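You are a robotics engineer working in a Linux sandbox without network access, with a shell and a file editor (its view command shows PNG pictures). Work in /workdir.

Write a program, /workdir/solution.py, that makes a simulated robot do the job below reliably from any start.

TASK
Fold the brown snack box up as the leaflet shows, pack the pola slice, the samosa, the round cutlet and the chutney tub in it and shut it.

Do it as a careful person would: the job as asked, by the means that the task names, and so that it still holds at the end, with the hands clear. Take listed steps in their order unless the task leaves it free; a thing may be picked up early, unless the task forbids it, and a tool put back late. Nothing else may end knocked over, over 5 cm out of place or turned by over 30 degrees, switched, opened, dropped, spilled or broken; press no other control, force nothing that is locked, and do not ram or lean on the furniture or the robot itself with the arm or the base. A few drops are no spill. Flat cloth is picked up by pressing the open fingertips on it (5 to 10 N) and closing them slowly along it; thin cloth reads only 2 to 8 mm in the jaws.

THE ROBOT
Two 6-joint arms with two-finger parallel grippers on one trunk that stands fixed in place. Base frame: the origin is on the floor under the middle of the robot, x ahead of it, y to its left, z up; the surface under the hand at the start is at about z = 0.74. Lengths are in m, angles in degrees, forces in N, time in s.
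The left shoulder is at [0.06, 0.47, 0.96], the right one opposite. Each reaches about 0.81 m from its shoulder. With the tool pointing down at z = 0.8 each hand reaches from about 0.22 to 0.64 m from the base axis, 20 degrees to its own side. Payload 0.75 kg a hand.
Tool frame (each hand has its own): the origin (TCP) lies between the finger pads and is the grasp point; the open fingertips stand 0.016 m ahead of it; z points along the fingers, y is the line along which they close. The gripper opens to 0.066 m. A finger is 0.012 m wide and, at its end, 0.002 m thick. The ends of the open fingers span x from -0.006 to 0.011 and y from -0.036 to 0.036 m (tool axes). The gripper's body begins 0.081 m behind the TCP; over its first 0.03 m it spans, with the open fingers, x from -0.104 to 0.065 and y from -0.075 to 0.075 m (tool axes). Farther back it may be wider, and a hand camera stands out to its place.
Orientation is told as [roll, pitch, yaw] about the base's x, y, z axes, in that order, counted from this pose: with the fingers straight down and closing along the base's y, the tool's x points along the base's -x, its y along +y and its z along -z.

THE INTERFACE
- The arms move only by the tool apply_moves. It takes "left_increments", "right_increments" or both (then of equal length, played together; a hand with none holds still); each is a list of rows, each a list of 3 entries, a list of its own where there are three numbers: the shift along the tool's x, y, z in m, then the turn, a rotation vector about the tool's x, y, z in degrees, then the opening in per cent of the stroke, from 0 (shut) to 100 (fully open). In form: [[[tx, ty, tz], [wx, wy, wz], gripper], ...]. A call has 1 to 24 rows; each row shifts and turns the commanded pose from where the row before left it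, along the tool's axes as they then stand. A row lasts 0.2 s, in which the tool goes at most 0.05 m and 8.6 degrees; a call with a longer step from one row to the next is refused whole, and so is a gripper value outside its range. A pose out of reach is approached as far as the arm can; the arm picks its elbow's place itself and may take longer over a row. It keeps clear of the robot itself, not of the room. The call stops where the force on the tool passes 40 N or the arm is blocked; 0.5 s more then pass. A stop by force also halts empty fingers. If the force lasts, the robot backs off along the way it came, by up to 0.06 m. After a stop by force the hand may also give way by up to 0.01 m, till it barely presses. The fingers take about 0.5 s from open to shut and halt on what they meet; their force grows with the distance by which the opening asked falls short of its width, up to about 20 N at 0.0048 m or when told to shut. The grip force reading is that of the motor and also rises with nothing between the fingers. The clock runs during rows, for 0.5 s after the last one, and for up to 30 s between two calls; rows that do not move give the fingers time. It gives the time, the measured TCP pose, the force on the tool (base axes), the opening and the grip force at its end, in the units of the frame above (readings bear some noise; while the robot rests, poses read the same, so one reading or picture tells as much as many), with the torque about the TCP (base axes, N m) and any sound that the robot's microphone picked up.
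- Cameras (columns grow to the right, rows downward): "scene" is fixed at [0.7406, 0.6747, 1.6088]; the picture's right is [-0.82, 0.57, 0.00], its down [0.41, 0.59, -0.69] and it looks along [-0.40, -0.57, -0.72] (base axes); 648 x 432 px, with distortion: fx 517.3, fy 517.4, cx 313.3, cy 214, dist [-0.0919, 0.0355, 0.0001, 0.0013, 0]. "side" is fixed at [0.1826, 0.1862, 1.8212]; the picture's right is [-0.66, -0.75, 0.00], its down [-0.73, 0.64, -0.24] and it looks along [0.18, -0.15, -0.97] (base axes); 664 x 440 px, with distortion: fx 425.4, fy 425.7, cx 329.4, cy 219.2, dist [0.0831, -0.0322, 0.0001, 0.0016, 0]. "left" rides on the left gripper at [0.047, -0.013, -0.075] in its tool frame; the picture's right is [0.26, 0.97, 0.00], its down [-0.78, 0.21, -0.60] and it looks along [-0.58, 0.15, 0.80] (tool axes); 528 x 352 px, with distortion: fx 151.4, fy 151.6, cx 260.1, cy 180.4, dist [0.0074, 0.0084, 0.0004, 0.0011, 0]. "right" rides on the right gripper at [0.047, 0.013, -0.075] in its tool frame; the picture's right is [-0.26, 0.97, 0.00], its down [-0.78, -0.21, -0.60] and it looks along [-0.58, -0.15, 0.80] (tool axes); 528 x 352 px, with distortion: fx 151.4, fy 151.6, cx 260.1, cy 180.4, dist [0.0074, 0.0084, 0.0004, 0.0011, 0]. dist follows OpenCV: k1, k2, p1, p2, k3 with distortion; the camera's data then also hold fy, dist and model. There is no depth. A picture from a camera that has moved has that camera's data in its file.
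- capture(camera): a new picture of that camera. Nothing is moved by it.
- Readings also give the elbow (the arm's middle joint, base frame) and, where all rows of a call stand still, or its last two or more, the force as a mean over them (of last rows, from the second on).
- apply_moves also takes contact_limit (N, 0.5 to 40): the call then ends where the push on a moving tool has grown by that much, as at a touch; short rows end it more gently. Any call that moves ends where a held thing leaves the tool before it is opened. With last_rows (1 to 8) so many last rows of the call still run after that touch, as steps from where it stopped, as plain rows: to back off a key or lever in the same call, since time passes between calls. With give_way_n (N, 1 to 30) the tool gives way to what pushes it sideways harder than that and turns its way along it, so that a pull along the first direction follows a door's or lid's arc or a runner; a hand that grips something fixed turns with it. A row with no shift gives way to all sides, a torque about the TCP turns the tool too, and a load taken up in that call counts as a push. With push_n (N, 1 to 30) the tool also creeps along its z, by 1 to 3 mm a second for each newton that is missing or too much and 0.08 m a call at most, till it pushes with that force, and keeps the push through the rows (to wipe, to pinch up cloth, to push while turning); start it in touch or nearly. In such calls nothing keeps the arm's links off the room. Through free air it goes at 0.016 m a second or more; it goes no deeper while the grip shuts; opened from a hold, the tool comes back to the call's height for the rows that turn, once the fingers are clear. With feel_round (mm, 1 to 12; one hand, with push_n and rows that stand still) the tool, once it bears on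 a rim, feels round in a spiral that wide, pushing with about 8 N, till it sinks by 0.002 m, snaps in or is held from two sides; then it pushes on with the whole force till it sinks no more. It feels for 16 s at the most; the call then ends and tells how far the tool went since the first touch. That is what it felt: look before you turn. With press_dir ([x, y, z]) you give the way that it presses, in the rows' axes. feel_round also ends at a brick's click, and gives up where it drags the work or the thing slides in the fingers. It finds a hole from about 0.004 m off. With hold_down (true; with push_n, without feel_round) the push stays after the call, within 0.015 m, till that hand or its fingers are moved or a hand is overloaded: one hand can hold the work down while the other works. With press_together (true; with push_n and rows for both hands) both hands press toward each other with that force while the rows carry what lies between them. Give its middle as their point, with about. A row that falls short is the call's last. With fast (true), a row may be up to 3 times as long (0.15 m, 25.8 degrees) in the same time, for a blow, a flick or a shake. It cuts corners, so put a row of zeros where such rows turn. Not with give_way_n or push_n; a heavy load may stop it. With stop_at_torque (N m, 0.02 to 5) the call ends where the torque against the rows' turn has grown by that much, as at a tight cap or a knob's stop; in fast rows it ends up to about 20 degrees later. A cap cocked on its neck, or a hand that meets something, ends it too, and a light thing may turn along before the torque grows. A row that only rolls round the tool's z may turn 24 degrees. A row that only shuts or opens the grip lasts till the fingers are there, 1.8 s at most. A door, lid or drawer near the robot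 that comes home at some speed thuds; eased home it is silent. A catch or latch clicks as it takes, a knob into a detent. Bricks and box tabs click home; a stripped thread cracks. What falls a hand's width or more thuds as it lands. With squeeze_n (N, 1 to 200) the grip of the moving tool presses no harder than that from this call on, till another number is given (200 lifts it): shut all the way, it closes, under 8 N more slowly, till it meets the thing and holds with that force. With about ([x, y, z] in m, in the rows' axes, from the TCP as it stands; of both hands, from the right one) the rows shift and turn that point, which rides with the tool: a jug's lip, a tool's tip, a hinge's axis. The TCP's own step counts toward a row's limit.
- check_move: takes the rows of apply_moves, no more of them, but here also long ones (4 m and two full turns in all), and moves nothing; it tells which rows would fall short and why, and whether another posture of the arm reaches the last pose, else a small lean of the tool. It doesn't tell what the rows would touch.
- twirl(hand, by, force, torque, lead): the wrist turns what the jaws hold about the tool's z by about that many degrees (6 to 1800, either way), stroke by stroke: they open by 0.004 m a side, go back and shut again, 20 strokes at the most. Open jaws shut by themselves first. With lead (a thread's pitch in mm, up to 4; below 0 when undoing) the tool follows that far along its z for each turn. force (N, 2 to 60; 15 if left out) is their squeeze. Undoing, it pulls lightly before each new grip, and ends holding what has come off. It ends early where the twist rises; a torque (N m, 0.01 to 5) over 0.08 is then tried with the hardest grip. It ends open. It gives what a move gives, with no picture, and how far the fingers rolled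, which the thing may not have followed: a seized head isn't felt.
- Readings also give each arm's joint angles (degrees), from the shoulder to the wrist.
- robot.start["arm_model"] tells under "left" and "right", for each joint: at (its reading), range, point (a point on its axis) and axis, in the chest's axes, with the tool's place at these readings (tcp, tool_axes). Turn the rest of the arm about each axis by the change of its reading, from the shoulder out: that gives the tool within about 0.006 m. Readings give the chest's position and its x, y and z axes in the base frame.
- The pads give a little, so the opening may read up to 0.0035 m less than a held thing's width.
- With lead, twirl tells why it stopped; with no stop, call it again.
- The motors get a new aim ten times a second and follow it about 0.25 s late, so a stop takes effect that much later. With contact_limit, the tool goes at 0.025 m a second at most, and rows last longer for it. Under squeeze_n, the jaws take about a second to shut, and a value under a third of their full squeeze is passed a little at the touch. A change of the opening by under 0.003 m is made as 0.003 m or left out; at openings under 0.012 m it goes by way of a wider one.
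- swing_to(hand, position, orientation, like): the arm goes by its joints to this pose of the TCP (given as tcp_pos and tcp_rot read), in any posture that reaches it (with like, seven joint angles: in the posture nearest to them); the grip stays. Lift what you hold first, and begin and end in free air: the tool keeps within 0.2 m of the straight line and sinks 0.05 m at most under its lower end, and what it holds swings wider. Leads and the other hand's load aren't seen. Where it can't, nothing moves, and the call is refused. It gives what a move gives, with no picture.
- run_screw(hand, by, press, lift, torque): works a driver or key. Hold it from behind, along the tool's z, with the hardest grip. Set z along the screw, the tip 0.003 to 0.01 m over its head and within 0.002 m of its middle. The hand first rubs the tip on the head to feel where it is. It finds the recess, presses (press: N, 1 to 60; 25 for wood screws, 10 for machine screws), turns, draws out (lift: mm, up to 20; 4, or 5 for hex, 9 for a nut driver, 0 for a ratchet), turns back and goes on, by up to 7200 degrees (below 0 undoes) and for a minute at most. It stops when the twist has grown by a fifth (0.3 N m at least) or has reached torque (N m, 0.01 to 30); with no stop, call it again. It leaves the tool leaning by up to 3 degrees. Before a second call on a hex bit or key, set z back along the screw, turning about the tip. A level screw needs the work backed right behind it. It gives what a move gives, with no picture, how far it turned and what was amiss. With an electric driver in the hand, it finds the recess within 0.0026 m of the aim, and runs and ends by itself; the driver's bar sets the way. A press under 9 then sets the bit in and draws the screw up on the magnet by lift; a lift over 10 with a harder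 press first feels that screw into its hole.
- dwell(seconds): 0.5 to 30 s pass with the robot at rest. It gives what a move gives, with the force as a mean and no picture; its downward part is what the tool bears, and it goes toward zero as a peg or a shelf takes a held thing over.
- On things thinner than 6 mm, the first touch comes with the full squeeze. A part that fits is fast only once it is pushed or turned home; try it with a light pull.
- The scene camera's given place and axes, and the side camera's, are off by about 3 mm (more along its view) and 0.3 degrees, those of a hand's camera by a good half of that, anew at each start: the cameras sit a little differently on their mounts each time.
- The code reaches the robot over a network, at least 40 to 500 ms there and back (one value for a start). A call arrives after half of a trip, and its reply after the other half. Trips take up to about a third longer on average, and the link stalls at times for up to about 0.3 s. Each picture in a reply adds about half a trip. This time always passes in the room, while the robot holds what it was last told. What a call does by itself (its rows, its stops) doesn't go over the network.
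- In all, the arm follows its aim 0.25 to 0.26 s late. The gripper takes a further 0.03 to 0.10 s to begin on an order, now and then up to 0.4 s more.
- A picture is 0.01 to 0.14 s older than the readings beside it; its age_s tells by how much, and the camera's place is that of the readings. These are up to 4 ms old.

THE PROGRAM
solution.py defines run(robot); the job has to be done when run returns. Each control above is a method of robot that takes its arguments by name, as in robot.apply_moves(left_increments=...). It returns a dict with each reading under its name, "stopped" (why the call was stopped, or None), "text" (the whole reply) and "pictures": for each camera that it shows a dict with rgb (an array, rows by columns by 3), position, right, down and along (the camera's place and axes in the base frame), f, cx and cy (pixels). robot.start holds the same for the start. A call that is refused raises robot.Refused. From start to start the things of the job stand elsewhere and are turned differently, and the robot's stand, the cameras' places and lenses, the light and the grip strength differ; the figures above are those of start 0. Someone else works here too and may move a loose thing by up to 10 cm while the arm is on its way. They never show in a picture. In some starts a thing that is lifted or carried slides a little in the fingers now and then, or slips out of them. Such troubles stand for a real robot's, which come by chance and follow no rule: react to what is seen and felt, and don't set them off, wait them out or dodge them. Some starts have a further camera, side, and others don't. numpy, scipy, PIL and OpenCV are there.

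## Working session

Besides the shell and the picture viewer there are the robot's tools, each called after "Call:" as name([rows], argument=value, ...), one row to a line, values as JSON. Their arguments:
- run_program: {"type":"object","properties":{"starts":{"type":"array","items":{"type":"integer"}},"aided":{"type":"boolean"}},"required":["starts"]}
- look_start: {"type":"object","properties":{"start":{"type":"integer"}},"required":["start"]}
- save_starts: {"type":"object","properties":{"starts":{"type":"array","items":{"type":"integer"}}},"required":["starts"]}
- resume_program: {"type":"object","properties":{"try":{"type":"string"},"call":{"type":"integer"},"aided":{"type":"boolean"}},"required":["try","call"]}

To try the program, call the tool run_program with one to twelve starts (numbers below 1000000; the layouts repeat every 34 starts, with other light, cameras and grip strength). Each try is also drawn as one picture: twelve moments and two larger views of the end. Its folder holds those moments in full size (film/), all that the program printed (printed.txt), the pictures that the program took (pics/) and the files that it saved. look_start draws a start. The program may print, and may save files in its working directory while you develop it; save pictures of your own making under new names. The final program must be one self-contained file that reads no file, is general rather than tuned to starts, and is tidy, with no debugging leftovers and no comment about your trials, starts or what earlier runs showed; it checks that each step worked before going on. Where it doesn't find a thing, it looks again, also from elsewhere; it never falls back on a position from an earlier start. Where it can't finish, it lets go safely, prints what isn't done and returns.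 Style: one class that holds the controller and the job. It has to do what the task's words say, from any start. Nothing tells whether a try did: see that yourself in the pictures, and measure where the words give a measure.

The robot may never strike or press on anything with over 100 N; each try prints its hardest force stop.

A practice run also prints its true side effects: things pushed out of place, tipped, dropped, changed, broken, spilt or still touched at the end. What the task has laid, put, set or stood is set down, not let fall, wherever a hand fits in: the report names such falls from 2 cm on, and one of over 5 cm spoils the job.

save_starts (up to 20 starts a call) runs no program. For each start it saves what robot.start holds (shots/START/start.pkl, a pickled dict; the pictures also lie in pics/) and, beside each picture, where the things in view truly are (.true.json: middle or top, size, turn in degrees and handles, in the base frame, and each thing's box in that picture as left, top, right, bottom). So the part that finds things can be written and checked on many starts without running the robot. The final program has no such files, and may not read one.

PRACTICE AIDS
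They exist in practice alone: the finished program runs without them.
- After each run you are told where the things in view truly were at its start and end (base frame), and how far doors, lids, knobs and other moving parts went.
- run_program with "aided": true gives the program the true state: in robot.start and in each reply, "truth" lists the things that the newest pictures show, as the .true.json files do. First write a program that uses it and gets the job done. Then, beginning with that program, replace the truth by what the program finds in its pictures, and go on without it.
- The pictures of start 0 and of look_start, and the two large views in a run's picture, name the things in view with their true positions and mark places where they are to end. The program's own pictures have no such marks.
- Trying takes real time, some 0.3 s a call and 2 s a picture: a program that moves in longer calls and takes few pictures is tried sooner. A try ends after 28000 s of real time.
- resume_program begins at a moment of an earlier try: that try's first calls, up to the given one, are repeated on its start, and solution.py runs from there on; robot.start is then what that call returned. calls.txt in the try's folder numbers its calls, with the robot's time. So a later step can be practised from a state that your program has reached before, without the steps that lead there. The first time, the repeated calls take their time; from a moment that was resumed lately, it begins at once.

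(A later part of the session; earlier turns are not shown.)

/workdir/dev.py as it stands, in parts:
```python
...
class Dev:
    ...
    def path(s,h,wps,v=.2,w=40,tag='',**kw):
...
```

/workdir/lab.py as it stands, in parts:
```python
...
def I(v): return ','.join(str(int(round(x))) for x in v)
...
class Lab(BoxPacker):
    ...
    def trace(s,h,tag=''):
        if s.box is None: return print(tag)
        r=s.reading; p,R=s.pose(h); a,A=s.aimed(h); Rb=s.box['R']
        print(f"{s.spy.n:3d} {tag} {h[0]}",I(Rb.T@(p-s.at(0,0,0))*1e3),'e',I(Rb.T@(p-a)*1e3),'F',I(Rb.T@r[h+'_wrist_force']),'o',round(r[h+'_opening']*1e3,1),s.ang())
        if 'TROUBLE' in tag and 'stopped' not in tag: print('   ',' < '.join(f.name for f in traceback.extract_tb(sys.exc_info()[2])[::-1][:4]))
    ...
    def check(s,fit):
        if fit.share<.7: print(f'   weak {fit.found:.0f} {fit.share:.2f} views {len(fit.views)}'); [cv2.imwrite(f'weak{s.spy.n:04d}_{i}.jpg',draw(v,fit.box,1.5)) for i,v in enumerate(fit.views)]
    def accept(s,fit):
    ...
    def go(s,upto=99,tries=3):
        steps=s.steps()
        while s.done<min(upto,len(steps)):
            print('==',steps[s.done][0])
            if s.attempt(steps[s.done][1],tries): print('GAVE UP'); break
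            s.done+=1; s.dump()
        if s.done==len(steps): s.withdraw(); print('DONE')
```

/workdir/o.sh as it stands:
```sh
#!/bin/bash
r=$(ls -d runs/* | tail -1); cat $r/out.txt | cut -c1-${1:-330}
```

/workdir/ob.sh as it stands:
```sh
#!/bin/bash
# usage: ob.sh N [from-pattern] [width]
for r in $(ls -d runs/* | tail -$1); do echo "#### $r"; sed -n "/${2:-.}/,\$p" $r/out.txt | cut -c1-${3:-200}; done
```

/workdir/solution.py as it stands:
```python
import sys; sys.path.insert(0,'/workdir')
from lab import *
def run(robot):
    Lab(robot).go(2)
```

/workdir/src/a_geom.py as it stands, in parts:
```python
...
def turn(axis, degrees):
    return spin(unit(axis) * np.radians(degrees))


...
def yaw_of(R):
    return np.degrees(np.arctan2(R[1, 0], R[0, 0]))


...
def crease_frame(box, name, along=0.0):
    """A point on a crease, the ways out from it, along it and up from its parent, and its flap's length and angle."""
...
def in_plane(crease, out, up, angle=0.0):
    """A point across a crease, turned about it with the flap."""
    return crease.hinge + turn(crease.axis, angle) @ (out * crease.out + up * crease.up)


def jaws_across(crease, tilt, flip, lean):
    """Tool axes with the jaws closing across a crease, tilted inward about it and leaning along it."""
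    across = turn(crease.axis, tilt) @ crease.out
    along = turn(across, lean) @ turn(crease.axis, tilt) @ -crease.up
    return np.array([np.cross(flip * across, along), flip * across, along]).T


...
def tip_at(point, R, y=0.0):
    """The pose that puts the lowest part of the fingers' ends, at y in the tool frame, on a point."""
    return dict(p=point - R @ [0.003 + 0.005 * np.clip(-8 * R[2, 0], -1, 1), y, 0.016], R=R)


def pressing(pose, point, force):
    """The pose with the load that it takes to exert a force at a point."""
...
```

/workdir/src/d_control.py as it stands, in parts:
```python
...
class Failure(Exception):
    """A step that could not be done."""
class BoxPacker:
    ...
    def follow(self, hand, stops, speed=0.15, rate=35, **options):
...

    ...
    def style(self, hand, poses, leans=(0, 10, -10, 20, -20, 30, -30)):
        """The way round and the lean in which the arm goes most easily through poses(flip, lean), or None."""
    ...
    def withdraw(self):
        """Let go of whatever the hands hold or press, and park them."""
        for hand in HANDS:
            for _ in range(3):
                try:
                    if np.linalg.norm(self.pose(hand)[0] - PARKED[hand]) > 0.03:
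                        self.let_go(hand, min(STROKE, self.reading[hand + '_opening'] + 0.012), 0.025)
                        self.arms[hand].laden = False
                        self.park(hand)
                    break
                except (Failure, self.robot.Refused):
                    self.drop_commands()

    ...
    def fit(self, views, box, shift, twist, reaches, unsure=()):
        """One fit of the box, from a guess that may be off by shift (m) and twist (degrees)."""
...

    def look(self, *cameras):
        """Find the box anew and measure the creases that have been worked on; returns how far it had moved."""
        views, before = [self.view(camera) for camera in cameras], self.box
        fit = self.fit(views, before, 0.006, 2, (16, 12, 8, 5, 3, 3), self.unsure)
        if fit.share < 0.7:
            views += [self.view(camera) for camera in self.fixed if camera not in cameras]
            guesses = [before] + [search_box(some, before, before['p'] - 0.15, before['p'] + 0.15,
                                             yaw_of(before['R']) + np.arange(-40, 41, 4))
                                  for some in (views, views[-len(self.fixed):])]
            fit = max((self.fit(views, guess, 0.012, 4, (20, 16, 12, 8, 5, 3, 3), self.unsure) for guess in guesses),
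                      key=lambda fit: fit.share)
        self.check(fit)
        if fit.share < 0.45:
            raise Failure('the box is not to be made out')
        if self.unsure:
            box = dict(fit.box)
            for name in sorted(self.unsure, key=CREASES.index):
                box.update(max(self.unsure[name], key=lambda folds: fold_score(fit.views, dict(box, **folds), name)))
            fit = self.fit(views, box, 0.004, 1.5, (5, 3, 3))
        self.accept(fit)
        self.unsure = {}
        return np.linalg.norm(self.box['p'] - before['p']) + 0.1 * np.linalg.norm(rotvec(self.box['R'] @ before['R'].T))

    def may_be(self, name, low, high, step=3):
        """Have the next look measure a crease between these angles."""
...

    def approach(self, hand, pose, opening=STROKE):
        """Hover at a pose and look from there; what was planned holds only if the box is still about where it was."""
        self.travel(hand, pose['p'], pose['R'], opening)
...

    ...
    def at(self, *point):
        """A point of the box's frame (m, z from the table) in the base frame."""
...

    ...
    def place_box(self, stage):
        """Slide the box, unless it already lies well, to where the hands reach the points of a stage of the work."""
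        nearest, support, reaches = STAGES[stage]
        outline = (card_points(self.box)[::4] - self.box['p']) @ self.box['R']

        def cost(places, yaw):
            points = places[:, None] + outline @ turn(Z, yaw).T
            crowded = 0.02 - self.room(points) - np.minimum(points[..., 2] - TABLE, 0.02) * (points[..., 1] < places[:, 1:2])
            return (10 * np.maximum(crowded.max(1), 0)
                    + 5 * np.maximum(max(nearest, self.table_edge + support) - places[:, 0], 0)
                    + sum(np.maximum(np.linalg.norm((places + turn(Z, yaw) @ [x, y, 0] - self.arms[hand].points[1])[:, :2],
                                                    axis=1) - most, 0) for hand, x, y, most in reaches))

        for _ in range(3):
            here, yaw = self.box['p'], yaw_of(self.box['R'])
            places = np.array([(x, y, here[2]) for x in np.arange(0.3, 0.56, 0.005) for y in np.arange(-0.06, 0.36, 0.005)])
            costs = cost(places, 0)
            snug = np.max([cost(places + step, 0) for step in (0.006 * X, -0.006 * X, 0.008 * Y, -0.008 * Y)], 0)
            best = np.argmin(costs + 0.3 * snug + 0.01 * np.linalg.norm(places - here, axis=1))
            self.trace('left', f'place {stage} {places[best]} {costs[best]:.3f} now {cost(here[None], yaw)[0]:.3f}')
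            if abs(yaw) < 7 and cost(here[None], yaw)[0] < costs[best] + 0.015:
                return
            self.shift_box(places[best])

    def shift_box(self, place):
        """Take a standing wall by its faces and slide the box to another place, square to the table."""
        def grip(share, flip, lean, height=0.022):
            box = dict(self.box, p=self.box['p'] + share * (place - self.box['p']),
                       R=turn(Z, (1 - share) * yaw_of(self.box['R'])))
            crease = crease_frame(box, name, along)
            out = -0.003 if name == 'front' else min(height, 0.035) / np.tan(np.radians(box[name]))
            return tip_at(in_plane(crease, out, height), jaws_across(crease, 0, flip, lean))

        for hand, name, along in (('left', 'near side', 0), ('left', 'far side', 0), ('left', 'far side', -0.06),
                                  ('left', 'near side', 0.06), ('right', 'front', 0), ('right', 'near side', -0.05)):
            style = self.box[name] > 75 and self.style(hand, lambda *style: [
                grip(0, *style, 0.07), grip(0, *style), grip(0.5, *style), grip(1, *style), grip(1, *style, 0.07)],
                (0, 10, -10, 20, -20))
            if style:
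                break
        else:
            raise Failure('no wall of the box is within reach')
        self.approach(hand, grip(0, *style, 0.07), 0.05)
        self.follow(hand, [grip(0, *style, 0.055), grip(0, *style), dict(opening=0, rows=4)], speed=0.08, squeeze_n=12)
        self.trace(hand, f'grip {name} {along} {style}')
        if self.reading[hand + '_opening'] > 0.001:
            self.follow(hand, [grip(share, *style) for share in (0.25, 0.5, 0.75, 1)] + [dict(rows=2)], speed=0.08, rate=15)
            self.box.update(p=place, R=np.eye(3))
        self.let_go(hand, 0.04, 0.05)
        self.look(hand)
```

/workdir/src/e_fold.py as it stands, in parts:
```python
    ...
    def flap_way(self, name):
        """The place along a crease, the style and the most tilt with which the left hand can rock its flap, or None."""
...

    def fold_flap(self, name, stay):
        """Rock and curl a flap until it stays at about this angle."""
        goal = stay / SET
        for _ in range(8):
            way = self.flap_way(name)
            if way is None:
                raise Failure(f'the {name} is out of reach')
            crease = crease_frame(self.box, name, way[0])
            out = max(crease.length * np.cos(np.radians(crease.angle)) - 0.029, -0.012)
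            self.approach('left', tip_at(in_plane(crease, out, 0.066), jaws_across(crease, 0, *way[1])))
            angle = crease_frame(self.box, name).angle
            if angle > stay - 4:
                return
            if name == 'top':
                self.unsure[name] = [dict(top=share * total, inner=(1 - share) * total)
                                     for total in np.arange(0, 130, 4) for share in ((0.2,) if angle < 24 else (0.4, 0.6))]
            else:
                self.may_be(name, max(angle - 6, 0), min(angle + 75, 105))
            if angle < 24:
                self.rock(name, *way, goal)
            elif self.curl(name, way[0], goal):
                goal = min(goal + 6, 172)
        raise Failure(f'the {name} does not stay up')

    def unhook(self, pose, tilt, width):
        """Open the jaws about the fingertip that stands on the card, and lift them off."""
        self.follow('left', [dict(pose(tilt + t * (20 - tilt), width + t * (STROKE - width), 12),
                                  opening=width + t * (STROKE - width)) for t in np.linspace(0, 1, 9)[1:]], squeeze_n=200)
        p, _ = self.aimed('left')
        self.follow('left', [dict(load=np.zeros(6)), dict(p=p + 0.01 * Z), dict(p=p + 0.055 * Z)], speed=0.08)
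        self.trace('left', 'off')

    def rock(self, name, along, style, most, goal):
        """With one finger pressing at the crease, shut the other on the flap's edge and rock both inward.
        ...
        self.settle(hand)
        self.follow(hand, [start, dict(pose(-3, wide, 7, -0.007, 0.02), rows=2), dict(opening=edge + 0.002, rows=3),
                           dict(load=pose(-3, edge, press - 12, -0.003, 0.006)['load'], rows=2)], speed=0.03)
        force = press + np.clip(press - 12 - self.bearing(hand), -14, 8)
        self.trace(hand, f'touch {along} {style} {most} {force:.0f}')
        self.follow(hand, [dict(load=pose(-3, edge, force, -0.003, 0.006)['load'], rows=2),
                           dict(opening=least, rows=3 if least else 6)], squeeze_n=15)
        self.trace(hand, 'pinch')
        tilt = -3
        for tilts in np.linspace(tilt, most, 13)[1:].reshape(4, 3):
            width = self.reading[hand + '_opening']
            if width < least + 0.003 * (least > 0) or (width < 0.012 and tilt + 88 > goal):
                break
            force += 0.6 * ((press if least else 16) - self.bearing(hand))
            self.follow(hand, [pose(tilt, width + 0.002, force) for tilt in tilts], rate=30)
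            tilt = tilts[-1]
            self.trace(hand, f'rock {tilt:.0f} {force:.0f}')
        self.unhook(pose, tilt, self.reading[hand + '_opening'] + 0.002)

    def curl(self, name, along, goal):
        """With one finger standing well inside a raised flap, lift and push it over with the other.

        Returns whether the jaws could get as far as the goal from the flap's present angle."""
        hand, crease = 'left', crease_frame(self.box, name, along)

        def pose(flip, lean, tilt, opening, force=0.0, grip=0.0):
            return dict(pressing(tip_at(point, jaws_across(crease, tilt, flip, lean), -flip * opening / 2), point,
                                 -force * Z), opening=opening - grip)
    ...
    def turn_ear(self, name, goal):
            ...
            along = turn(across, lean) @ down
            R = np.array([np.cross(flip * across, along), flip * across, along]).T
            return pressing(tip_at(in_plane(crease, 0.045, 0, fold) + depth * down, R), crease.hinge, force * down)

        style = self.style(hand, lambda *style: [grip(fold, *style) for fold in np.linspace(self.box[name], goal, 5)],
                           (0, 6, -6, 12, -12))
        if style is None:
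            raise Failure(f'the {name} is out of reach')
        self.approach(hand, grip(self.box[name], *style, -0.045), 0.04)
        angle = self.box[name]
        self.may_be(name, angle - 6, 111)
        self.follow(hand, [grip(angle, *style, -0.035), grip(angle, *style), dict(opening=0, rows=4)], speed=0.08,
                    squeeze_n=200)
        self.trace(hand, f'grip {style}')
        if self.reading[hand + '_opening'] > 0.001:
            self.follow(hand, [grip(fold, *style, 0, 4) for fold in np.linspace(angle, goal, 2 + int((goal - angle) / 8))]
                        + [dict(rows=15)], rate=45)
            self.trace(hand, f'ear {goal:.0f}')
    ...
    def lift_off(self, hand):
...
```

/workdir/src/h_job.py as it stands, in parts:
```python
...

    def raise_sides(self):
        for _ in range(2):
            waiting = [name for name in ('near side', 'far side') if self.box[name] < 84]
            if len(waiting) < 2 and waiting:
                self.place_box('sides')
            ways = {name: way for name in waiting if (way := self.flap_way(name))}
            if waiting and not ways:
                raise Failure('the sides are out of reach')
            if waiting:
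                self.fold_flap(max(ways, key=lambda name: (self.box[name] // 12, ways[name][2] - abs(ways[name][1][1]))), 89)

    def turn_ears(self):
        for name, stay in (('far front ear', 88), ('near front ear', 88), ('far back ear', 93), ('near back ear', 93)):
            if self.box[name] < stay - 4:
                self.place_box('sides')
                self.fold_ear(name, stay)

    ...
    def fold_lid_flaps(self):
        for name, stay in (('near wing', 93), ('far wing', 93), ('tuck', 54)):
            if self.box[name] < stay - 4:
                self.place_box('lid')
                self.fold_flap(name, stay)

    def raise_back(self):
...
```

```bash
cd /workdir && ./ob.sh 2 raising
```

```text
#### runs/064_start0
== raising the sides
 30 FIT 321 0.77 d 0,1 -0.4 
 34 touch 0.0 (-1, 0) 42 30 l -123,-1,14 e -3,2,-3 F 0,-3,18 o 49.9 T=387,130,22
 35 pinch l -123,-1,14 e -3,2,-3 F 0,-3,25 o 45.2 T=386,129,21
 36 rock 8 33 l -120,-1,19 e -4,2,-3 F -2,1,25 o 45.2 ns=11
 37 rock 20 36 l -112,4,21 e -1,7,-5 F -2,2,28 o 36.7 ns=0
 39 off l -122,-3,85 e -2,0,0 F 0,0,-3 o 65.9 T=388,130,21
 44 FIT 321 0.78 d 0,1 0.4 ns=2/0
 47 touch 0.0 (-1, 0) 42 34 l -123,-4,14 e -3,-1,-3 F 0,-1,14 o 49.5 
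   !! 48 apply_moves stopped in row 3 (left hand): the force on the tool passed its limit at 40 N (the readings []
 48 TROUBLE the left arm was stopped l -124,-3,15 e 0,0,0 F 0,2,0 o 51.9 T=387,130,21
 56 FIT 339 0.78 d 0,1 0.3 ns=2/1
 59 FIT 76 0.74 d -1,4 0.4 
 64 touch 0.0 (1, 0) 42 32 l 119,-2,13 e -1,1,-5 F 0,-2,16 o 50.7 
 65 pinch l 119,-1,12 e -1,2,-5 F 1,-3,25 o 50.3 
 66 rock 8 35 l 116,-2,18 e -2,1,-5 F 5,-6,19 o 49.9 fs=12
 67 rock 20 41 l 112,-2,22 e -2,1,-5 F 5,-10,25 o 49.1 fs=23 T=386,130,21
 68 rock 31 44 l 101,-1,21 e -8,2,-9 F 4,-9,26 o 32.0 fs=7 T=387,130,21
 70 off l 120,-4,84 e 0,-1,0 F -1,0,-2 o 65.9 T=385,130,21
 75 FIT 269 0.75 d -1,1 0.4 fs=7/7
 80 touch 0.0 (1, 0) 42 32 l 120,-3,13 e 0,0,-4 F 2,-3,16 o 51.5 T=386,130,21
 81 pinch l 120,-3,13 e 0,0,-4 F 1,-4,27 o 51.1 
 82 rock 8 34 l 116,0,18 e -2,3,-5 F 5,-9,17 o 49.1 fs=19 T=385,131,22
 83 rock 20 42 l 112,0,22 e -1,3,-5 F 8,-10,26 o 48.8 fs=30 T=384,131,22
 84 rock 31 44 l 107,1,25 e -1,4,-5 F 9,-11,27 o 44.5 fs=39 T=381,131,22
 85 rock 42 46 l 102,1,27 e 1,4,-4 F 8,-10,34 o 44.1 fs=50
 87 off l 121,-2,82 e 1,1,-2 F -1,1,-3 o 65.9 fs=21 T=379,132,22
 92 FIT 243 0.74 d -1,0 0.0 fs=20/21
 94 touch 0.0 (1, 0) 42 20 l 117,-2,13 e -2,1,-4 F 2,-3,12 o 49.1 T=380,132,22
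 95 pinch l 118,-1,14 e -1,2,-4 F 2,-5,18 o 40.6 fs=23 T=378,131,22
 96 rock 8 19 l 114,1,19 e 1,4,-2 F 3,-3,9 o 37.8 fs=36 T=377,132,22
 97 rock 20 23 l 110,2,23 e 2,5,-2 F 5,-6,12 o 37.4 fs=47 T=376,132,23
 98 rock 31 26 l 105,2,25 e 2,5,-2 F 4,-5,19 o 37.4 fs=58
 99 rock 42 24 l 100,2,26 e 1,5,-2 F 2,-1,24 o 37.8 fs=69
101 off l 121,0,84 e 1,3,0 F 1,1,-2 o 65.9 fs=33 T=375,132,23
   weak 139 0.68 views 3
106 FIT 233 0.74 d -1,1 -0.2 fs=32/33
113 anchor 20 (1, 0) 33 1 l 108,-1,14 e -2,2,-4 F 2,-3,15 o 65.9 
115 curl 55,14,53 l 97,0,21 e -1,3,-4 F 5,-6,12 o 49.9 fs=61 T=374,132,23
116 curl 85,33,44 l 87,1,25 e 1,4,-4 F 3,-5,18 o 41.3 fs=84 T=372,132,23
117 curl 114,33,22 l 80,2,19 e 3,5,-3 F 3,-2,18 o 19.1 fs=108 T=370,132,23
118 curl 137,33,14 l 77,2,17 e 3,5,-3 F 3,-3,18 o 12.9 fs=116
121 off l 99,-5,83 e -3,-2,-1 F 1,0,-3 o 65.9 fs=67 T=363,129,22
   weak 127 0.65 views 3
126 FIT 198 0.67 d -3,0 -0.1 fs=64/67
133 anchor 39 (1, 0) 33 2 l 90,1,18 e 1,4,-3 F 2,-3,14 o 65.5 
135 curl 87,18,53 l 79,1,23 e 1,4,-3 F 4,-6,9 o 51.9 fs=89
136 curl 110,33,42 l 68,1,24 e 1,4,-4 F 2,-4,17 o 38.6 fs=114
137 curl 132,33,30 l 64,1,21 e 2,4,-3 F 2,-4,18 o 28.5 fs=133
138 curl 155,33,20 l 64,2,21 e 7,5,-1 F 4,-5,19 o 21.1 fs=140 ffe=-7 fbe=-8
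141 off l 82,-1,85 e 0,2,1 F 0,0,-1 o 65.9 fs=83 ffe=0 fbe=0 T=356,127,21
   weak 160 0.65 views 3
146 FIT 216 0.66 d -1,0 0.5 fs=82/83
152 anchor 45 (1, 0) 33 1 l 79,0,24 e -1,3,-3 F 0,-1,15 o 64.7 
154 curl 99,26,53 l 68,1,25 e 0,4,-4 F 4,-6,10 o 49.5 fs=104 T=357,127,22
155 curl 121,33,39 l 59,1,24 e 0,4,-3 F 1,-3,20 o 36.3 fs=129
156 curl 144,33,29 l 58,1,22 e 3,4,-2 F 3,-3,19 o 28.9 fs=139 ffe=-8 fbe=-8
157 curl 161,33,19 l 60,1,22 e 9,4,1 F 6,-4,21 o 20.3 fs=145 ffe=-19 fbe=-19
160 off l 76,-4,81 e -1,-1,-4 F 0,0,-3 o 65.9 fs=87 ffe=-10 fbe=-10 T=351,124,21
   weak 166 0.68 views 3
165 FIT 211 0.65 d -1,1 0.2 fs=86/87 ffe=0/-10! fbe=0/-10!
165 place sides [0.4    0.235  0.7415] 0.000 now 0.236 l 88,-4,82 e -2,-2,-2 F -2,2,1 o 65.9 
   weak 199 0.64 views 3
169 FIT 199 0.64 d -1,1 0.2 ffe=0/-10! fbe=0/-10!
170 grip far side 0 (1, 0) l 96,-2,36 e -2,1,-3 F 0,-1,4 o 2.3 fs=89 T=350,124,21
173 FIT 45 0.71 d 1,2 -0.9 ffe=0/-10! fbe=0/-10!
173 place sides [0.4    0.235  0.7415] 0.000 now 0.000 l 96,-1,89 e -2,0,-1 F 1,0,-3 o 40.2 fs=87 T=400,231,1
178 FIT 353 0.73 d -1,0 -0.2 ffe=0/-10! fbe=0/-10!
184 touch 0.0 (-1, 0) 42 30 l -120,-3,15 e 0,0,-3 F 0,1,18 o 49.5 T=399,230,0
185 pinch l -121,-3,15 e 0,0,-3 F 1,0,29 o 48.8 
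186 rock 8 30 l -117,-3,19 e 0,0,-3 F -1,-1,23 o 48.4 ns=12
187 rock 20 35 l -113,-3,23 e 0,0,-3 F -2,0,27 o 48.0 ns=23
188 rock 31 37 l -109,-3,26 e -1,0,-3 F -4,-1,33 o 44.5 ns=33 T=400,230,0
189 rock 42 35 l -103,-3,28 e -2,0,-2 F -5,1,34 o 44.5 ns=44
191 off l -121,-3,84 e -1,0,0 F 1,0,-3 o 65.9 ns=17 T=400,231,0
196 FIT 342 0.74 d -2,0 0.6 ns=20/17 ffe=0/-10! fbe=0/-10!
199 touch 0.0 (-1, 0) 42 17 l -121,-2,15 e -2,1,-2 F 1,-1,15 o 47.2 T=397,230,0
200 pinch l -121,-2,15 e -2,1,-2 F 2,0,16 o 43.7 
201 rock 8 17 l -118,-2,20 e -3,1,-3 F -2,3,16 o 42.5 ns=29
202 rock 20 17 l -114,-2,23 e -4,1,-3 F -4,3,17 o 42.1 ns=41
203 rock 31 16 l -109,-2,26 e -3,1,-2 F -4,2,16 o 41.7 ns=52
204 rock 42 16 l -103,-2,27 e -3,1,-2 F -6,4,18 o 41.3 ns=63
206 off l -121,-4,84 e -1,-1,0 F 0,1,-2 o 65.5 ns=30
211 FIT 341 0.74 d -2,1 0.1 ns=34/30 ffe=0/-10! fbe=0/-10!
216 anchor 21 (-1, 0) 33 -2 l -111,-1,15 e -1,2,-3 F 1,-1,18 o 65.9 
218 curl 57,13,53 l -100,-1,22 e -2,2,-2 F -6,3,25 o 51.9 ns=53 T=396,230,0
219 curl 86,31,44 l -90,-1,26 e -4,2,-2 F -7,3,23 o 41.0 ns=79 T=397,230,0
220 curl 114,33,22 l -81,-1,20 e -5,2,-3 F -7,4,20 o 17.9 ns=109 T=398,230,0
221 curl 137,33,15 l -79,-1,18 e -6,2,-2 F -9,4,22 o 12.9 ns=116
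224 off l -101,-3,83 e 0,0,-1 F 0,1,-2 o 65.9 ns=66 T=406,229,1
   weak 235 0.70 views 3
229 FIT 304 0.74 d -2,1 -0.2 ns=67/66 ffe=0/-10! fbe=0/-10!
236 anchor 41 (-1, 0) 33 1 l -88,-1,20 e -1,2,-3 F 2,-2,15 o 65.9 
238 curl 85,17,56 l -78,-1,24 e -1,2,-3 F -1,2,18 o 52.6 ns=85 T=405,229,1
239 curl 108,32,45 l -67,-1,26 e -1,2,-3 F -3,2,18 o 41.3 ns=109
240 curl 132,33,32 l -62,-1,23 e -2,2,-2 F -5,2,19 o 30.0 ns=128
241 curl 155,33,21 l -61,-1,21 e -6,2,-1 F -7,4,30 o 22.2 ns=141 nfe=-8 nbe=-8
244 off l -81,-5,84 e -1,-2,0 F -1,1,-3 o 65.9 ns=83 nfe=-5 nbe=-5 T=410,229,1
249 FIT 312 0.71 d -2,1 -0.0 ns=84/83 nfe=0/-5 nbe=0/-5 ffe=0/-10! fbe=0/-10!
253 anchor 45 (-1, 0) 33 4 l -77,-3,25 e 2,0,-2 F 0,-1,12 o 65.1 
255 curl 102,28,52 l -67,-2,27 e 0,1,-2 F -2,0,21 o 49.9 ns=103 T=408,229,1
256 curl 125,33,37 l -58,-2,24 e 0,1,-3 F -2,-1,22 o 34.3 ns=130
257 curl 143,33,29 l -57,-2,22 e -2,1,-2 F -5,1,25 o 28.5 ns=140 nfe=-13 nbe=-13
258 curl 161,33,19 l -57,-2,22 e -7,1,0 F -8,3,28 o 21.1 ns=146 nfe=-21 nbe=-21
261 off l -78,-2,84 e -1,1,0 F 0,1,-2 o 65.9 ns=88 nfe=-13 nbe=-13 T=413,230,1
266 FIT 327 0.71 d -3,1 0.0 ns=90/88 nfe=0/-13! nbe=0/-13! fs=82/86 ffe=0/-10! fbe=0/-10!
dump 266 step 2 real 236s
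#### runs/064_start21
== raising the sides
 27 FIT 81 0.75 d -1,1 0.4 
 33 touch 0.0 (1, 0) 42 32 l 122,-2,16 e 2,1,-1 F 1,-2,16 o 51.2 T=283,40,-20
 34 pinch l 122,-2,16 e 2,1,-1 F 3,-1,28 o 50.8 
 35 rock 8 33 l 118,-2,21 e 0,1,-1 F 9,-7,20 o 50.4 fs=12
 36 rock 20 39 l 107,-3,23 e -7,0,-4 F 1,-1,26 o 34.2 fs=2
 38 off l 119,-3,85 e -1,0,1 F 0,-1,-3 o 65.9 T=280,42,-21
 43 FIT 298 0.77 d -2,-1 0.1 fs=7/3
 49 touch 0.0 (1, 0) 42 31 l 119,-2,16 e 0,1,-1 F 0,2,17 o 50.4 T=279,43,-21
 50 pinch l 120,-2,16 e 0,1,-1 F -3,3,26 o 49.8 
 51 rock 8 33 l 116,-2,21 e -2,1,-1 F 7,-4,21 o 49.3 fs=14
 52 rock 20 38 l 111,-1,26 e -2,2,-1 F 9,-6,27 o 48.7 fs=27
 53 rock 31 40 l 108,-2,28 e 0,1,-2 F 11,-8,26 o 44.9 fs=36
 54 rock 42 43 l 102,-2,30 e 0,1,-1 F 13,-9,27 o 44.7 fs=47 T=278,43,-20
   !! 55 apply_moves stopped in row 2 (left hand): the force on the tool passed its limit at 40 N (the readings []
 55 TROUBLE the left arm was stopped l 101,-1,31 e 0,0,0 F -2,2,5 o 48.3 fs=19 T=277,44,-20
 63 FIT 319 0.77 d -2,-1 -0.5 fs=21/19
 66 FIT 67 0.71 d -2,0 -0.4 
 72 touch 0.0 (1, 0) 42 19 l 118,-3,17 e -1,0,-1 F 0,0,13 o 49.1 T=278,43,-20
 73 pinch l 119,-3,17 e 0,0,-1 F 2,0,20 o 41.8 fs=21 T=277,44,-20
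 74 rock 8 17 l 114,-2,21 e 0,1,-1 F 6,-4,10 o 40.7 fs=32 T=275,44,-20
 75 rock 20 20 l 108,-2,25 e -1,1,0 F 7,-6,12 o 40.7 fs=44 T=274,45,-20
 76 rock 31 22 l 102,-1,28 e -3,2,0 F 6,-4,14 o 40.1 fs=55 T=273,46,-19
 77 rock 42 24 l 96,-2,29 e -3,1,0 F 6,-3,17 o 39.9 fs=66
 79 off l 119,-4,84 e -1,-1,0 F 1,0,-2 o 65.9 fs=30 T=272,46,-20
 84 FIT 272 0.77 d -3,-1 0.4 fs=32/30
 91 anchor 20 (1, 0) 33 -5 l 110,-2,17 e 0,1,-1 F -2,1,21 o 65.9 
 93 curl 55,14,53 l 99,-1,24 e 0,2,-1 F 3,-2,16 o 49.8 fs=60 T=272,46,-19
 94 curl 84,33,44 l 88,-2,28 e 1,1,-1 F 5,-4,11 o 41.4 fs=86
   !! 95 apply_moves stopped in row 5 (left hand): the held thing left the tool; the commanded pose is now the  []
 95 TROUBLE the left arm was stopped l 81,2,22 e 0,0,0 F 0,0,3 o 18.7 fs=97 T=261,54,-20
103 FIT 304 0.85 d -2,-1 -0.3 fs=51/49
108 FIT 249 0.76 d -3,-1 -0.3 
111 anchor 30 (1, 0) 28 -4 l 99,-3,17 e -1,0,-1 F 2,-4,19 o 65.9 fs=49 T=255,61,-16
113 curl 74,10,48 l 88,-3,22 e 0,0,-1 F 5,-4,9 o 44.7 fs=77 T=256,61,-16
114 curl 97,21,38 l 79,-2,25 e 1,1,0 F 6,-5,9 o 34.9 fs=98
115 curl 120,28,27 l 73,0,23 e 2,3,0 F 5,-3,8 o 23.7 fs=113 T=254,63,-16
116 curl 143,28,20 l 73,1,23 e 5,4,1 F 7,-3,8 o 18.5 fs=118 T=253,64,-15
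119 off l 92,-3,82 e 0,0,-2 F 1,-1,-3 o 65.7 fs=67
124 FIT 240 0.80 d -3,-1 -0.2 fs=69/67
130 anchor 43 (1, -10) 23 -2 l 84,-4,22 e -1,1,0 F 2,-1,18 o 65.5 
132 curl 86,12,53 l 74,-3,25 e -2,2,-1 F 3,-3,11 o 49.3 fs=92
133 curl 109,23,42 l 67,-3,27 e 1,2,0 F 5,-4,10 o 39.7 fs=113 T=254,64,-15
134 curl 132,23,34 l 66,-1,26 e 3,4,1 F 7,-4,7 o 32.8 fs=118 T=252,66,-14
135 curl 155,23,25 l 66,1,25 e 8,6,2 F 7,-2,8 o 23.7 fs=130 T=250,68,-14
138 off l 81,-5,85 e 3,0,0 F 1,0,-3 o 65.9 fs=76 T=250,68,-13
143 FIT 221 0.77 d -3,-1 -0.6 fs=77/76
150 anchor 45 (1, 0) 18 1 l 84,-4,22 e 1,-1,-1 F -2,1,15 o 65.5 
152 curl 95,13,48 l 72,-3,23 e 1,0,-1 F 6,-6,11 o 46.8 fs=95 T=250,69,-13
153 curl 119,18,41 l 67,-3,24 e 1,0,0 F 6,-5,11 o 39.5 fs=116
154 curl 143,18,33 l 67,0,24 e 4,3,0 F 8,-3,10 o 32.1 fs=127 T=249,71,-13
155 curl 161,18,25 l 67,3,24 e 9,6,2 F 7,-3,11 o 23.3 fs=135 T=247,73,-12
158 off l 80,-3,84 e 3,0,0 F 0,1,-3 o 65.9 fs=80 ffe=-1 fbe=-1 T=247,73,-11
163 FIT 221 0.76 d -4,0 -0.8 fs=79/80
170 anchor 45 (1, -20) 18 -2 l 83,-3,24 e 1,-1,0 F 0,-1,18 o 65.7 
172 curl 97,13,47 l 71,-2,25 e 0,0,0 F 5,-4,8 o 44.7 fs=102 T=247,75,-11
173 curl 120,18,41 l 67,-1,27 e 2,1,0 F 5,-5,8 o 39.1 fs=116 T=246,75,-11
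174 curl 143,18,33 l 67,1,26 e 5,3,1 F 6,-3,7 o 32.1 fs=126 T=246,76,-11
175 curl 161,18,25 l 67,3,26 e 10,5,2 F 8,-3,8 o 23.7 fs=135 T=244,78,-10
178 off l 78,-4,87 e 2,-2,1 F 0,-1,-3 o 65.9 fs=80 T=244,77,-10
183 FIT 208 0.81 d -4,0 -0.4 fs=79/80
190 anchor 45 (1, 0) 18 -3 l 83,30,23 e 0,-2,0 F -1,1,19 o 65.7 
192 curl 96,13,47 l 71,33,23 e 0,1,-1 F 5,-5,9 o 45.4 fs=103 T=244,79,-10
193 curl 120,18,41 l 66,34,24 e 0,2,0 F 5,-5,8 o 39.3 fs=121 T=244,80,-9
194 curl 143,18,33 l 65,36,24 e 3,4,0 F 7,-4,8 o 31.7 fs=132 T=243,81,-9
195 curl 161,18,25 l 66,38,24 e 8,6,2 F 8,-3,9 o 24.1 fs=136 T=241,83,-8
198 off l 77,33,84 e 0,1,-1 F 0,1,-2 o 65.5 fs=80 T=242,83,-8
203 FIT 187 0.77 d -4,-1 -0.4 fs=82/80
210 anchor 45 (1, -20) 18 2 l 83,30,25 e 1,-2,0 F 1,0,14 o 65.1 
212 curl 99,14,46 l 68,35,26 e -2,2,0 F 6,-4,10 o 42.8 fs=107 T=241,86,-7
213 curl 122,18,40 l 65,36,26 e 0,3,0 F 4,-4,12 o 38.9 fs=119
214 curl 144,18,33 l 63,36,25 e 2,3,0 F 8,-4,9 o 31.3 fs=135 T=240,87,-7
215 curl 161,18,24 l 65,38,27 e 8,5,3 F 8,-4,11 o 23.5 fs=137 ffe=-3 fbe=-3 T=239,88,-7
218 off l 75,32,86 e -1,0,0 F 0,1,-3 o 65.9 fs=82 ffe=-1 fbe=-1 T=239,89,-7
223 FIT 195 0.80 d -2,0 0.1 fs=82/82
228 anchor 45 (1, 0) 18 -3 l 83,66,23 e 1,-1,-1 F -2,2,19 o 65.7 
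230 curl 99,14,46 l 73,68,24 e 3,1,0 F 3,-4,8 o 43.3 fs=101 T=241,90,-6
231 curl 122,18,40 l 68,69,24 e 2,2,0 F 5,-4,7 o 38.9 fs=114 T=240,91,-6
232 curl 144,18,33 l 67,70,24 e 4,3,0 F 6,-3,8 o 31.7 fs=124 T=238,92,-6
233 curl 161,18,24 l 66,73,23 e 8,6,1 F 7,-2,8 o 23.3 fs=135 T=237,94,-5
236 off l 78,68,84 e 1,1,0 F 0,0,-2 o 65.7 fs=82 T=237,95,-5
241 FIT 193 0.81 d -3,0 -0.2 fs=83/82
241 TROUBLE the far side is out of reach l 92,57,84 e 2,-2,1 F 0,-1,2 o 65.7 
    curl < fold_flap < raise_sides < attempt
GAVE UP
```

```bash
cd /workdir && grep -n -i -E "def (slide|drag|shift|push_box|move_box)" -r src_old ex.py lab_old.py dev.py runs/*/solution.py | head; grep -l -i -E "slide|drag" runs/*/solution.py runs/*/out.txt runs/*/printed.txt | head -20; cat runs/064_start21/calls.txt | sed -n 93,97p | cut -c1-400
```

```text
src_old/e_fold.py:144:    def shift_box(self, hand, name, along, x, y, yaw):
runs/032_start3/solution.py
runs/033_start3/solution.py
runs/039_start3/solution.py
runs/040_start3/solution.py
runs/032_start3/out.txt
runs/033_start3/out.txt
runs/039_start3/out.txt
runs/040_start3/out.txt
93 161.6 s apply_moves
94 163.2 s apply_moves
95 165.5 s apply_moves
96 168.2 s apply_moves
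97 169.5 s apply_moves
```

View /workdir/runs/064_start0/film.png

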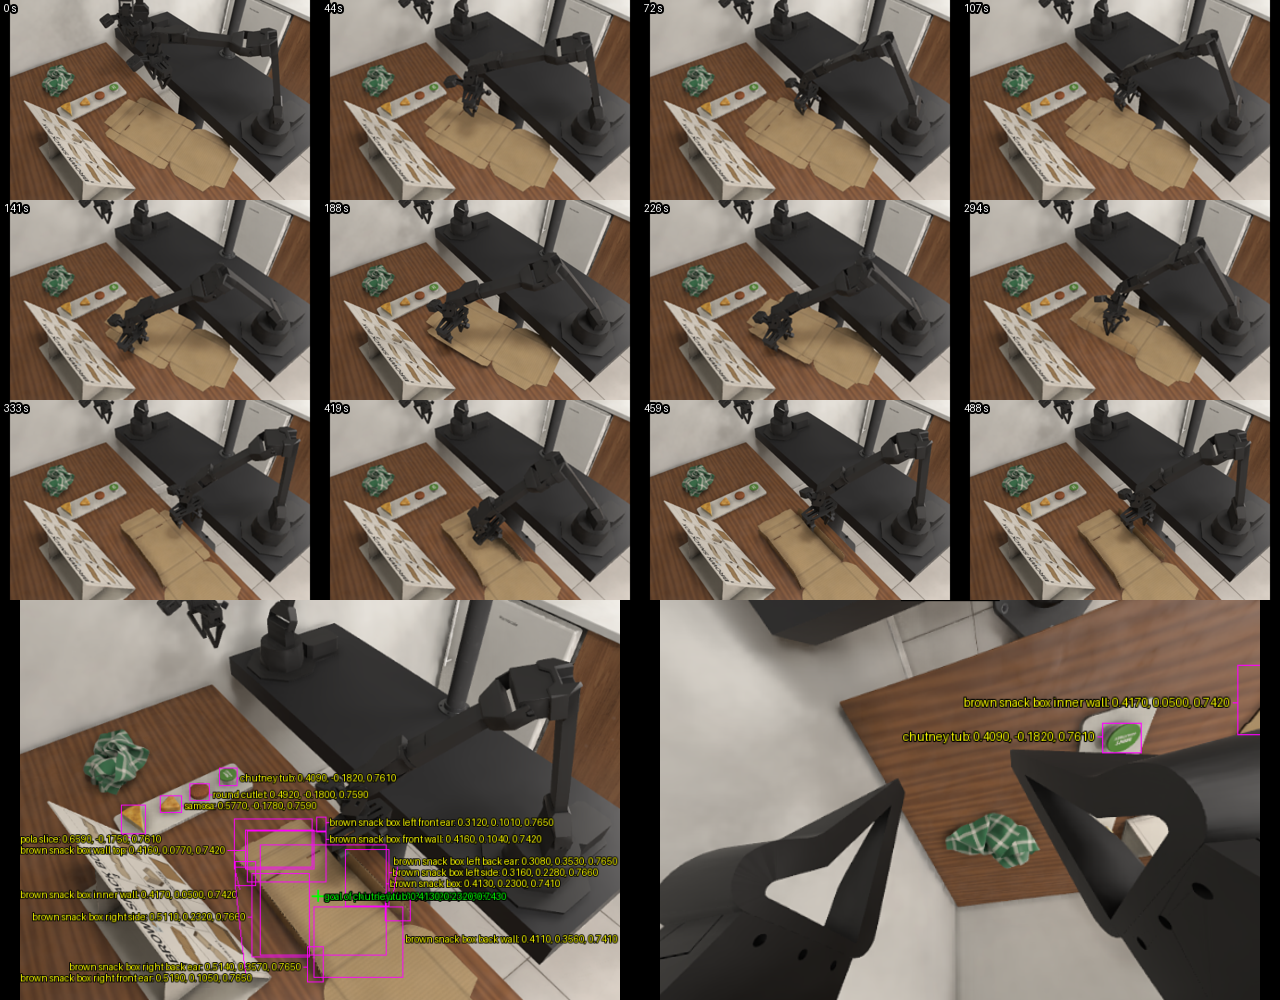

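```bash
cd /workdir && grep dump runs/064_start21/out.txt; grep -i -E "slide|drag" runs/032_start3/out.txt | head -5 | cut -c1-200; cat > solution.py <<'E'
import sys; sys.path.insert(0,'/workdir')
from lab import *
def run(robot):
    s=Lab(robot,'064_start21',24)
    h='left'
    def pose(box,flip,up=0,force=0):
        pt=box['p']+box['R']@[0.0,0.07,CARD/2+up]
        return pressing(tip_at(pt,jaws_across(crease_frame(box,'back'),0,flip,0)),pt,-force*Z)
    st=s.style(h,lambda f,l:[pose(s.box,f)],(0,)); print(st)
    s.approach(h,pose(s.box,st[0],0.07))
    b=dict(s.box)
    s.follow(h,[pose(b,st[0],0.008)],speed=.08); s.follow(h,[pose(b,st[0]),dict(pose(b,st[0],0,8),rows=3)],speed=.03); s.trace(h,'press')
    for i,f in enumerate((8,8,8,14,14,14,5,5)):
        b=dict(b,p=b['p']+[.012,.015,0],R=turn(Z,2.5)@b['R'])
        s.follow(h,[pose(b,st[0],0,f)],speed=.05); s.trace(h,f'slide {f} {I(b["p"][:2]*1e3)} {yaw_of(b["R"]):.0f}')
    s.lift_off(h); s.trace(h,'off')
E
```

```text
dump 24 step 1 real 20s
332 drag0.022 r -2,-99,33 e -5,0,-6 F -2,0,18 o 8.0 33 T[0.378, 0.117] 0 front=90.6 top=58.3 inner=121.1 ns=89.6 fs=88.5 nfe=90.0 ffe=90.0 nbe=75.3 fbe=76.3
333 drag0.014 r -2,-99,33 e -5,0,2 F -6,-6,24 o 8.0 33 T[0.378, 0.117] 0 front=90.6 top=58.9 inner=120.5 ns=89.6 fs=88.5 nfe=90.0 ffe=90.0 nbe=75.3 fbe=76.3
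334 drag0.006 r -1,-98,33 e -4,0,10 F -11,-17,31 o 8.0 33 T[0.378, 0.117] 0 front=90.5 top=59.3 inner=120.1 ns=89.6 fs=88.5 nfe=90.0 ffe=90.0 nbe=75.3 fbe=76.3
339 drag0.022 r 2,-101,33 e -1,-2,-6 F 2,4,13 o 8.0 29 T[0.38, 0.116] 1 front=90.5 top=59.3 inner=120.1 ns=89.4 fs=88.3 nfe=90.0 ffe=90.0 nbe=75.3 fbe=76.3
340 drag0.014 r 2,-101,33 e -1,-2,2 F -1,1,17 o 8.0 29 T[0.38, 0.116] 1 front=90.5 top=59.3 inner=120.1 ns=89.3 fs=88.3 nfe=90.0 ffe=90.0 nbe=75.3 fbe=76.3
```

Call:
resume_program(try="runs/064_start21", call=24, aided=true)

```text
start 21: the program ran to its end; ended at 71 s after 13 calls; force stops 0; side effects: none; picture: runs/065_start21/film.png
truly, at the start (base frame, m): brown snack box middle [0.282, 0.041, 0.741], turned -21.0 degrees; pola slice middle [0.325, -0.263, 0.761], turned 106.0 degrees; brown snack box inside top [0.282, 0.043, 0.743], turned -21.0 degrees; samosa middle [0.404, -0.24, 0.759], turned 106.0 degrees; round cutlet middle [0.485, -0.217, 0.759], turned -74.0 degrees; chutney tub middle [0.565, -0.195, 0.761], turned 106.0 degrees; small white board middle [0.445, -0.229, 0.745], turned 106.0 degrees; brown snack box right front ear middle [0.35, -0.12, 0.741], turned to -0.0 degrees (shut 90.0, open 0.0); brown snack box back wall middle [0.326, 0.159, 0.741], turned to -0.0 degrees (shut 90.0, open 0.0); brown snack box right side middle [0.395, -0.001, 0.741], turned to 0.0 degrees (shut 90.0, open 0.0); brown snack box left side middle [0.169, 0.084, 0.741], turned to 0.0 degrees (shut 90.0, open 0.0); brown snack box front wall middle [0.238, -0.076, 0.741], turned to -0.0 degrees (shut 90.0, open 0.0); brown snack box inner wall middle [0.219, -0.127, 0.741], turned to 0.0 degrees (shut 90.0,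 open 0.0); brown snack box wall top middle [0.228, -0.102, 0.741], turned to 0.0 degrees (shut 90.0, open 0.0); green napkin middle [0.538, -0.464, 0.763], its own corners [[0.553, -0.467, 0.741], [0.571, -0.36, 0.741], [0.506, -0.395, 0.754], [0.521, -0.583, 0.741]], 23% lying open; brown snack box right back ear middle [0.439, 0.116, 0.741], turned to 0.0 degrees (shut 90.0, open 0.0)
truly, at the end (base frame, m): brown snack box middle [0.338, 0.115, 0.741], turned -15.0 degrees; pola slice middle [0.325, -0.263, 0.761], turned 106.0 degrees; brown snack box inside top [0.338, 0.116, 0.743], turned -15.0 degrees; samosa middle [0.404, -0.24, 0.759], turned 106.0 degrees; round cutlet middle [0.485, -0.217, 0.759], turned -74.0 degrees; chutney tub middle [0.565, -0.195, 0.761], turned 106.0 degrees; brown snack box back wall middle [0.37, 0.236, 0.741], turned to 0.0 degrees (shut 90.0, open 0.0); brown snack box right back ear middle [0.487, 0.204, 0.742], turned to 0.2 degrees (shut 90.0, open 0.0); brown snack box lid middle [0.402, 0.352, 0.741], turned to -0.0 degrees (shut 90.0, open 0.0); brown snack box left back ear middle [0.254, 0.267, 0.742], turned to 0.1 degrees (shut 90.0, open 0.0); brown snack box right lid wing middle [0.51, 0.327, 0.742], turned to 0.1 degrees (shut 90.0, open 0.0); brown snack box right side middle [0.454, 0.083, 0.742], turned to 0.2 degrees (shut 90.0, open 0.0); brown snack box left lid wing middle [0.295, 0.384, 0.742], turned to 0.1 degrees (shut 90.0, open 0.0); brown snack box left side middle [0.221, 0.146, 0.742], turned to 0.2 degrees (shut 90.0, open 0.0); brown snack box lid flap middle [0.432, 0.464, 0.741], turned to 0.0 degrees (shut 90.0, open 0.0); brown snack box front wall middle [0.305, -0.007, 0.742], turned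 to 0.1 degrees (shut 90.0, open 0.0)
truly, parts that move: brown snack box right front ear turns from 90 (shut) to 0 (open) degrees: -0 at the start, -0 to -0 on the way, -0 at the end; brown snack box back wall turns from 90 (shut) to 0 (open) degrees: -0 at the start, -0 to -0 on the way, 0 at the end; brown snack box right side turns from 90 (shut) to 0 (open) degrees: 0 at the start, 0 to 0.2 on the way, 0.2 at the end; brown snack box left side turns from 90 (shut) to 0 (open) degrees: 0 at the start, 0 to 0.2 on the way, 0.2 at the end; brown snack box front wall turns from 90 (shut) to 0 (open) degrees: -0 at the start, -0 to 0.1 on the way, 0.1 at the end; brown snack box inner wall turns from 90 (shut) to 0 (open) degrees: 0 at the start, 0 to 0 on the way, 0 at the end; brown snack box wall top turns from 90 (shut) to 0 (open) degrees: 0 at the start, 0 to 0 on the way, -0 at the end; brown snack box right back ear turns from 90 (shut) to 0 (open) degrees: 0 at the start, 0 to 0.2 on the way, 0.2 at the end
```

```bash
cd /workdir && ./o.sh; cat $(ls -d runs/* | tail -1)/printed.txt | tail
```

```text
(1, 0)
 26 FIT 100 0.87 d -3,0 0.1 
 28 press l 3,70,19 e 0,0,0 F -1,2,14 o 65.7 T=282,41,-21
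 29 slide 8 291,56 -18 l 3,83,19 e -3,-6,0 F 4,-4,4 o 65.5 T=285,48,-20
 30 slide 8 303,71 -16 l 5,101,19 e -3,-6,0 F 2,-3,5 o 65.9 T=292,57,-20
 31 slide 8 315,86 -13 l 8,118,19 e -4,-6,0 F 2,-5,5 o 65.9 T=299,66,-19
 32 slide 14 327,101 -11 l 8,135,19 e -6,-8,0 F 1,-5,9 o 65.3 T=305,76,-18
 33 slide 14 339,116 -8 l 11,151,18 e -6,-10,-1 F 1,-5,9 o 65.3 T=313,85,-17
 34 slide 14 351,131 -6 l 15,171,18 e -5,-8,-1 F 1,-6,11 o 65.3 T=324,98,-16
 35 slide 5 363,146 -3 l 20,191,18 e -3,-4,-1 F 3,-3,2 o 65.9 T=333,108,-15
 36 slide 5 375,161 -1 l 24,211,18 e -2,-3,-1 F 2,-2,-1 o 65.9 T=338,114,-15
 37 off l 27,212,108 e 1,-1,-1 F 0,-1,-2 o 65.9 T=338,115,-15
```

```bash
cd /workdir && cat > ed.py <<'E'
def sub(path, old, new, count=1):
    p='/workdir/src/'+path; s=open(p).read()
    assert s.count(old)>=1, ('missing', old[:60])
    assert count==0 or s.count(old)==count, ('many', s.count(old), old[:60])
    open(p,'w').write(s.replace(old,new))
def between(path, a, b, new):
    p='/workdir/src/'+path; s=open(p).read()
    i=s.index(a); j=s.index(b,i) if b else len(s)
    open(p,'w').write(s[:i]+new+s[j:])
E
python3 - <<'E'
from ed import *
sub('d_control.py','''    def look(self, *cameras):''','''    def look(self, *cameras, lost=False):''')
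sub('d_control.py','''        if fit.share < 0.7:
''','''        if lost or fit.share < 0.6:
''')
sub('d_control.py','''        for _ in range(3):
            here, yaw = self.box['p'], yaw_of(self.box['R'])''','''        flat = max(self.box['near side'], self.box['far side']) < 60
        for _ in range(4):
            here, yaw = self.box['p'], yaw_of(self.box['R'])''')
sub('d_control.py','''            if abs(yaw) < 7 and cost(here[None], yaw)[0] < costs[best] + 0.015:
                return
            self.shift_box(places[best])
''','''            if abs(yaw) < 7 + 3 * flat and cost(here[None], yaw)[0] < costs[best] + 0.015 + 0.03 * flat:
                return
            (self.drag_blank if flat else self.shift_box)(places[best])

    def drag_blank(self, place):
        """Wipe the flat blank toward a place with the fingertips; it follows them only in part."""
        def pose(share, flip, lean, up=0.0, force=0.0):
            point = self.at(0, y, CARD + up) + (share / 0.6 - 1 / 3) * shift
            R = turn(Z, (share - 0.5) * twist / 0.3) @ jaws_across(crease_frame(self.box, 'back'), 0, flip, lean)
            return pressing(tip_at(point, R), point, -force * Z)

        twist = np.clip(-yaw_of(self.box['R']), -20, 20)
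        swivel = turn(Z, twist) @ self.box['R']
        for y in (0.03, 0.12, 0.22):
            shift = place + (swivel - self.box['R'])[:, 1] * y - self.box['p']
            shift *= min(1, 0.13 / np.linalg.norm(shift))
            style = self.style('left', lambda *style: [pose(0, *style, 0.07), pose(0, *style), pose(1, *style)], (0, 15, -15))
            if style:
                break
        else:
            raise Failure('the blank is out of reach')
        self.approach('left', pose(0, *style, 0.07))
        self.follow('left', [pose(0, *style, 0.008)], speed=0.08)
        self.follow('left', [pose(0, *style), dict(pose(0, *style, force=11), rows=3), pose(1, *style, force=11)], speed=0.05)
        self.lift_off('left')
        self.box.update(p=self.box['p'] + shift - (swivel - self.box['R'])[:, 1] * y, R=swivel)
        self.look('left', lost=True)
''')
sub('d_control.py',"style = self.box[name] > 75 and","style = self.box[name] >= 60 and")
sub('d_control.py',"out = -0.003 if name == 'front' else min(height, 0.035) / np.tan(np.radians(box[name]))","out = -0.003 if name == 'front' else 0.008 / np.tan(np.radians(box[name]))")
between('e_fold.py','    def fold_flap','    def unhook','''    def fold_flap(self, name, goal, least, stage):
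        """Rock a flap up and curl it over to the goal, until it stays at the least angle."""
        for _ in range(10):
            angle = crease_frame(self.box, name).angle
            if angle < 5 or self.flap_way(name) is None or 60 < angle < least:
                self.place_box(stage)
            way = self.flap_way(name)
            if way is None:
                raise Failure(f'the {name} is out of reach')
            crease = crease_frame(self.box, name, way[0])
            out = max(crease.length * np.cos(np.radians(crease.angle)) - 0.029, -0.012)
            self.approach('left', tip_at(in_plane(crease, out, 0.066), jaws_across(crease, 0, *way[1])))
            angle = crease_frame(self.box, name).angle
            if angle > least:
                return
            if name == 'top':
                self.unsure[name] = [dict(top=share * total, inner=(1 - share) * total)
                                     for total in np.arange(0, 130, 4) for share in ((0.2,) if angle < 24 else (0.4, 0.6))]
            else:
                self.may_be(name, max(angle - 6, 0), min(angle + 75, 105))
            if angle < 24:
                self.rock(name, *way, goal)
            elif self.curl(name, way[0], goal):
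                goal = min(goal + 5, 172)
            self.look('left')
        raise Failure(f'the {name} does not stay up')

''')
between('e_fold.py',"        tilt = -3\n        for tilts in","    def curl",'''        most, width = min(most, goal - 25), self.reading[hand + '_opening'] + 0.002
        self.follow(hand, [pose(tilt, width, force + np.interp(tilt, [-3, 15, 42], [0, 3, -6]))
                           for tilt in np.linspace(-3, most, 8)[1:]] + [dict(rows=3)], rate=40)
        self.trace(hand, 'rock')
        self.unhook(pose, most, self.reading[hand + '_opening'] + 0.002)

''')
sub('e_fold.py','''        self.approach(hand, grip(self.box[name], *style, -0.045), 0.04)
''','''        self.may_be(name, self.box[name] - 21, self.box[name] + 9)
        self.approach(hand, grip(self.box[name], *style, -0.045), 0.04)
''')
between('h_job.py','    def raise_sides','    def turn_ears','''    def raise_sides(self):
        for name in ('far side', 'near side'):
            if self.box[name] < 84:
                self.fold_flap(name, 162, 84, 'sides')

''')
sub('h_job.py','''        self.place_box('sides')
        self.fold_flap('top', 96)
''','''        self.fold_flap('top', 167, 92, 'sides')
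''')
sub('h_job.py','''        for name, stay in (('near wing', 93), ('far wing', 93), ('tuck', 54)):
            if self.box[name] < stay - 4:
                self.place_box('lid')
                self.fold_flap(name, stay)
''','''        for name, goal, least in (('near wing', 160, 88), ('far wing', 160, 88), ('tuck', 98, 47)):
            if self.box[name] < least:
                self.fold_flap(name, goal, least, 'lid')
''')
E
sed -i 's/if fit.share<.7:/if fit.share<.6:/' lab.py
cat > solution.py <<'E'
import sys; sys.path.insert(0,'/workdir')
from lab import *
def run(robot):
    Lab(robot,'064_start21',24).go(5)
E
```

```text
(no output)
```

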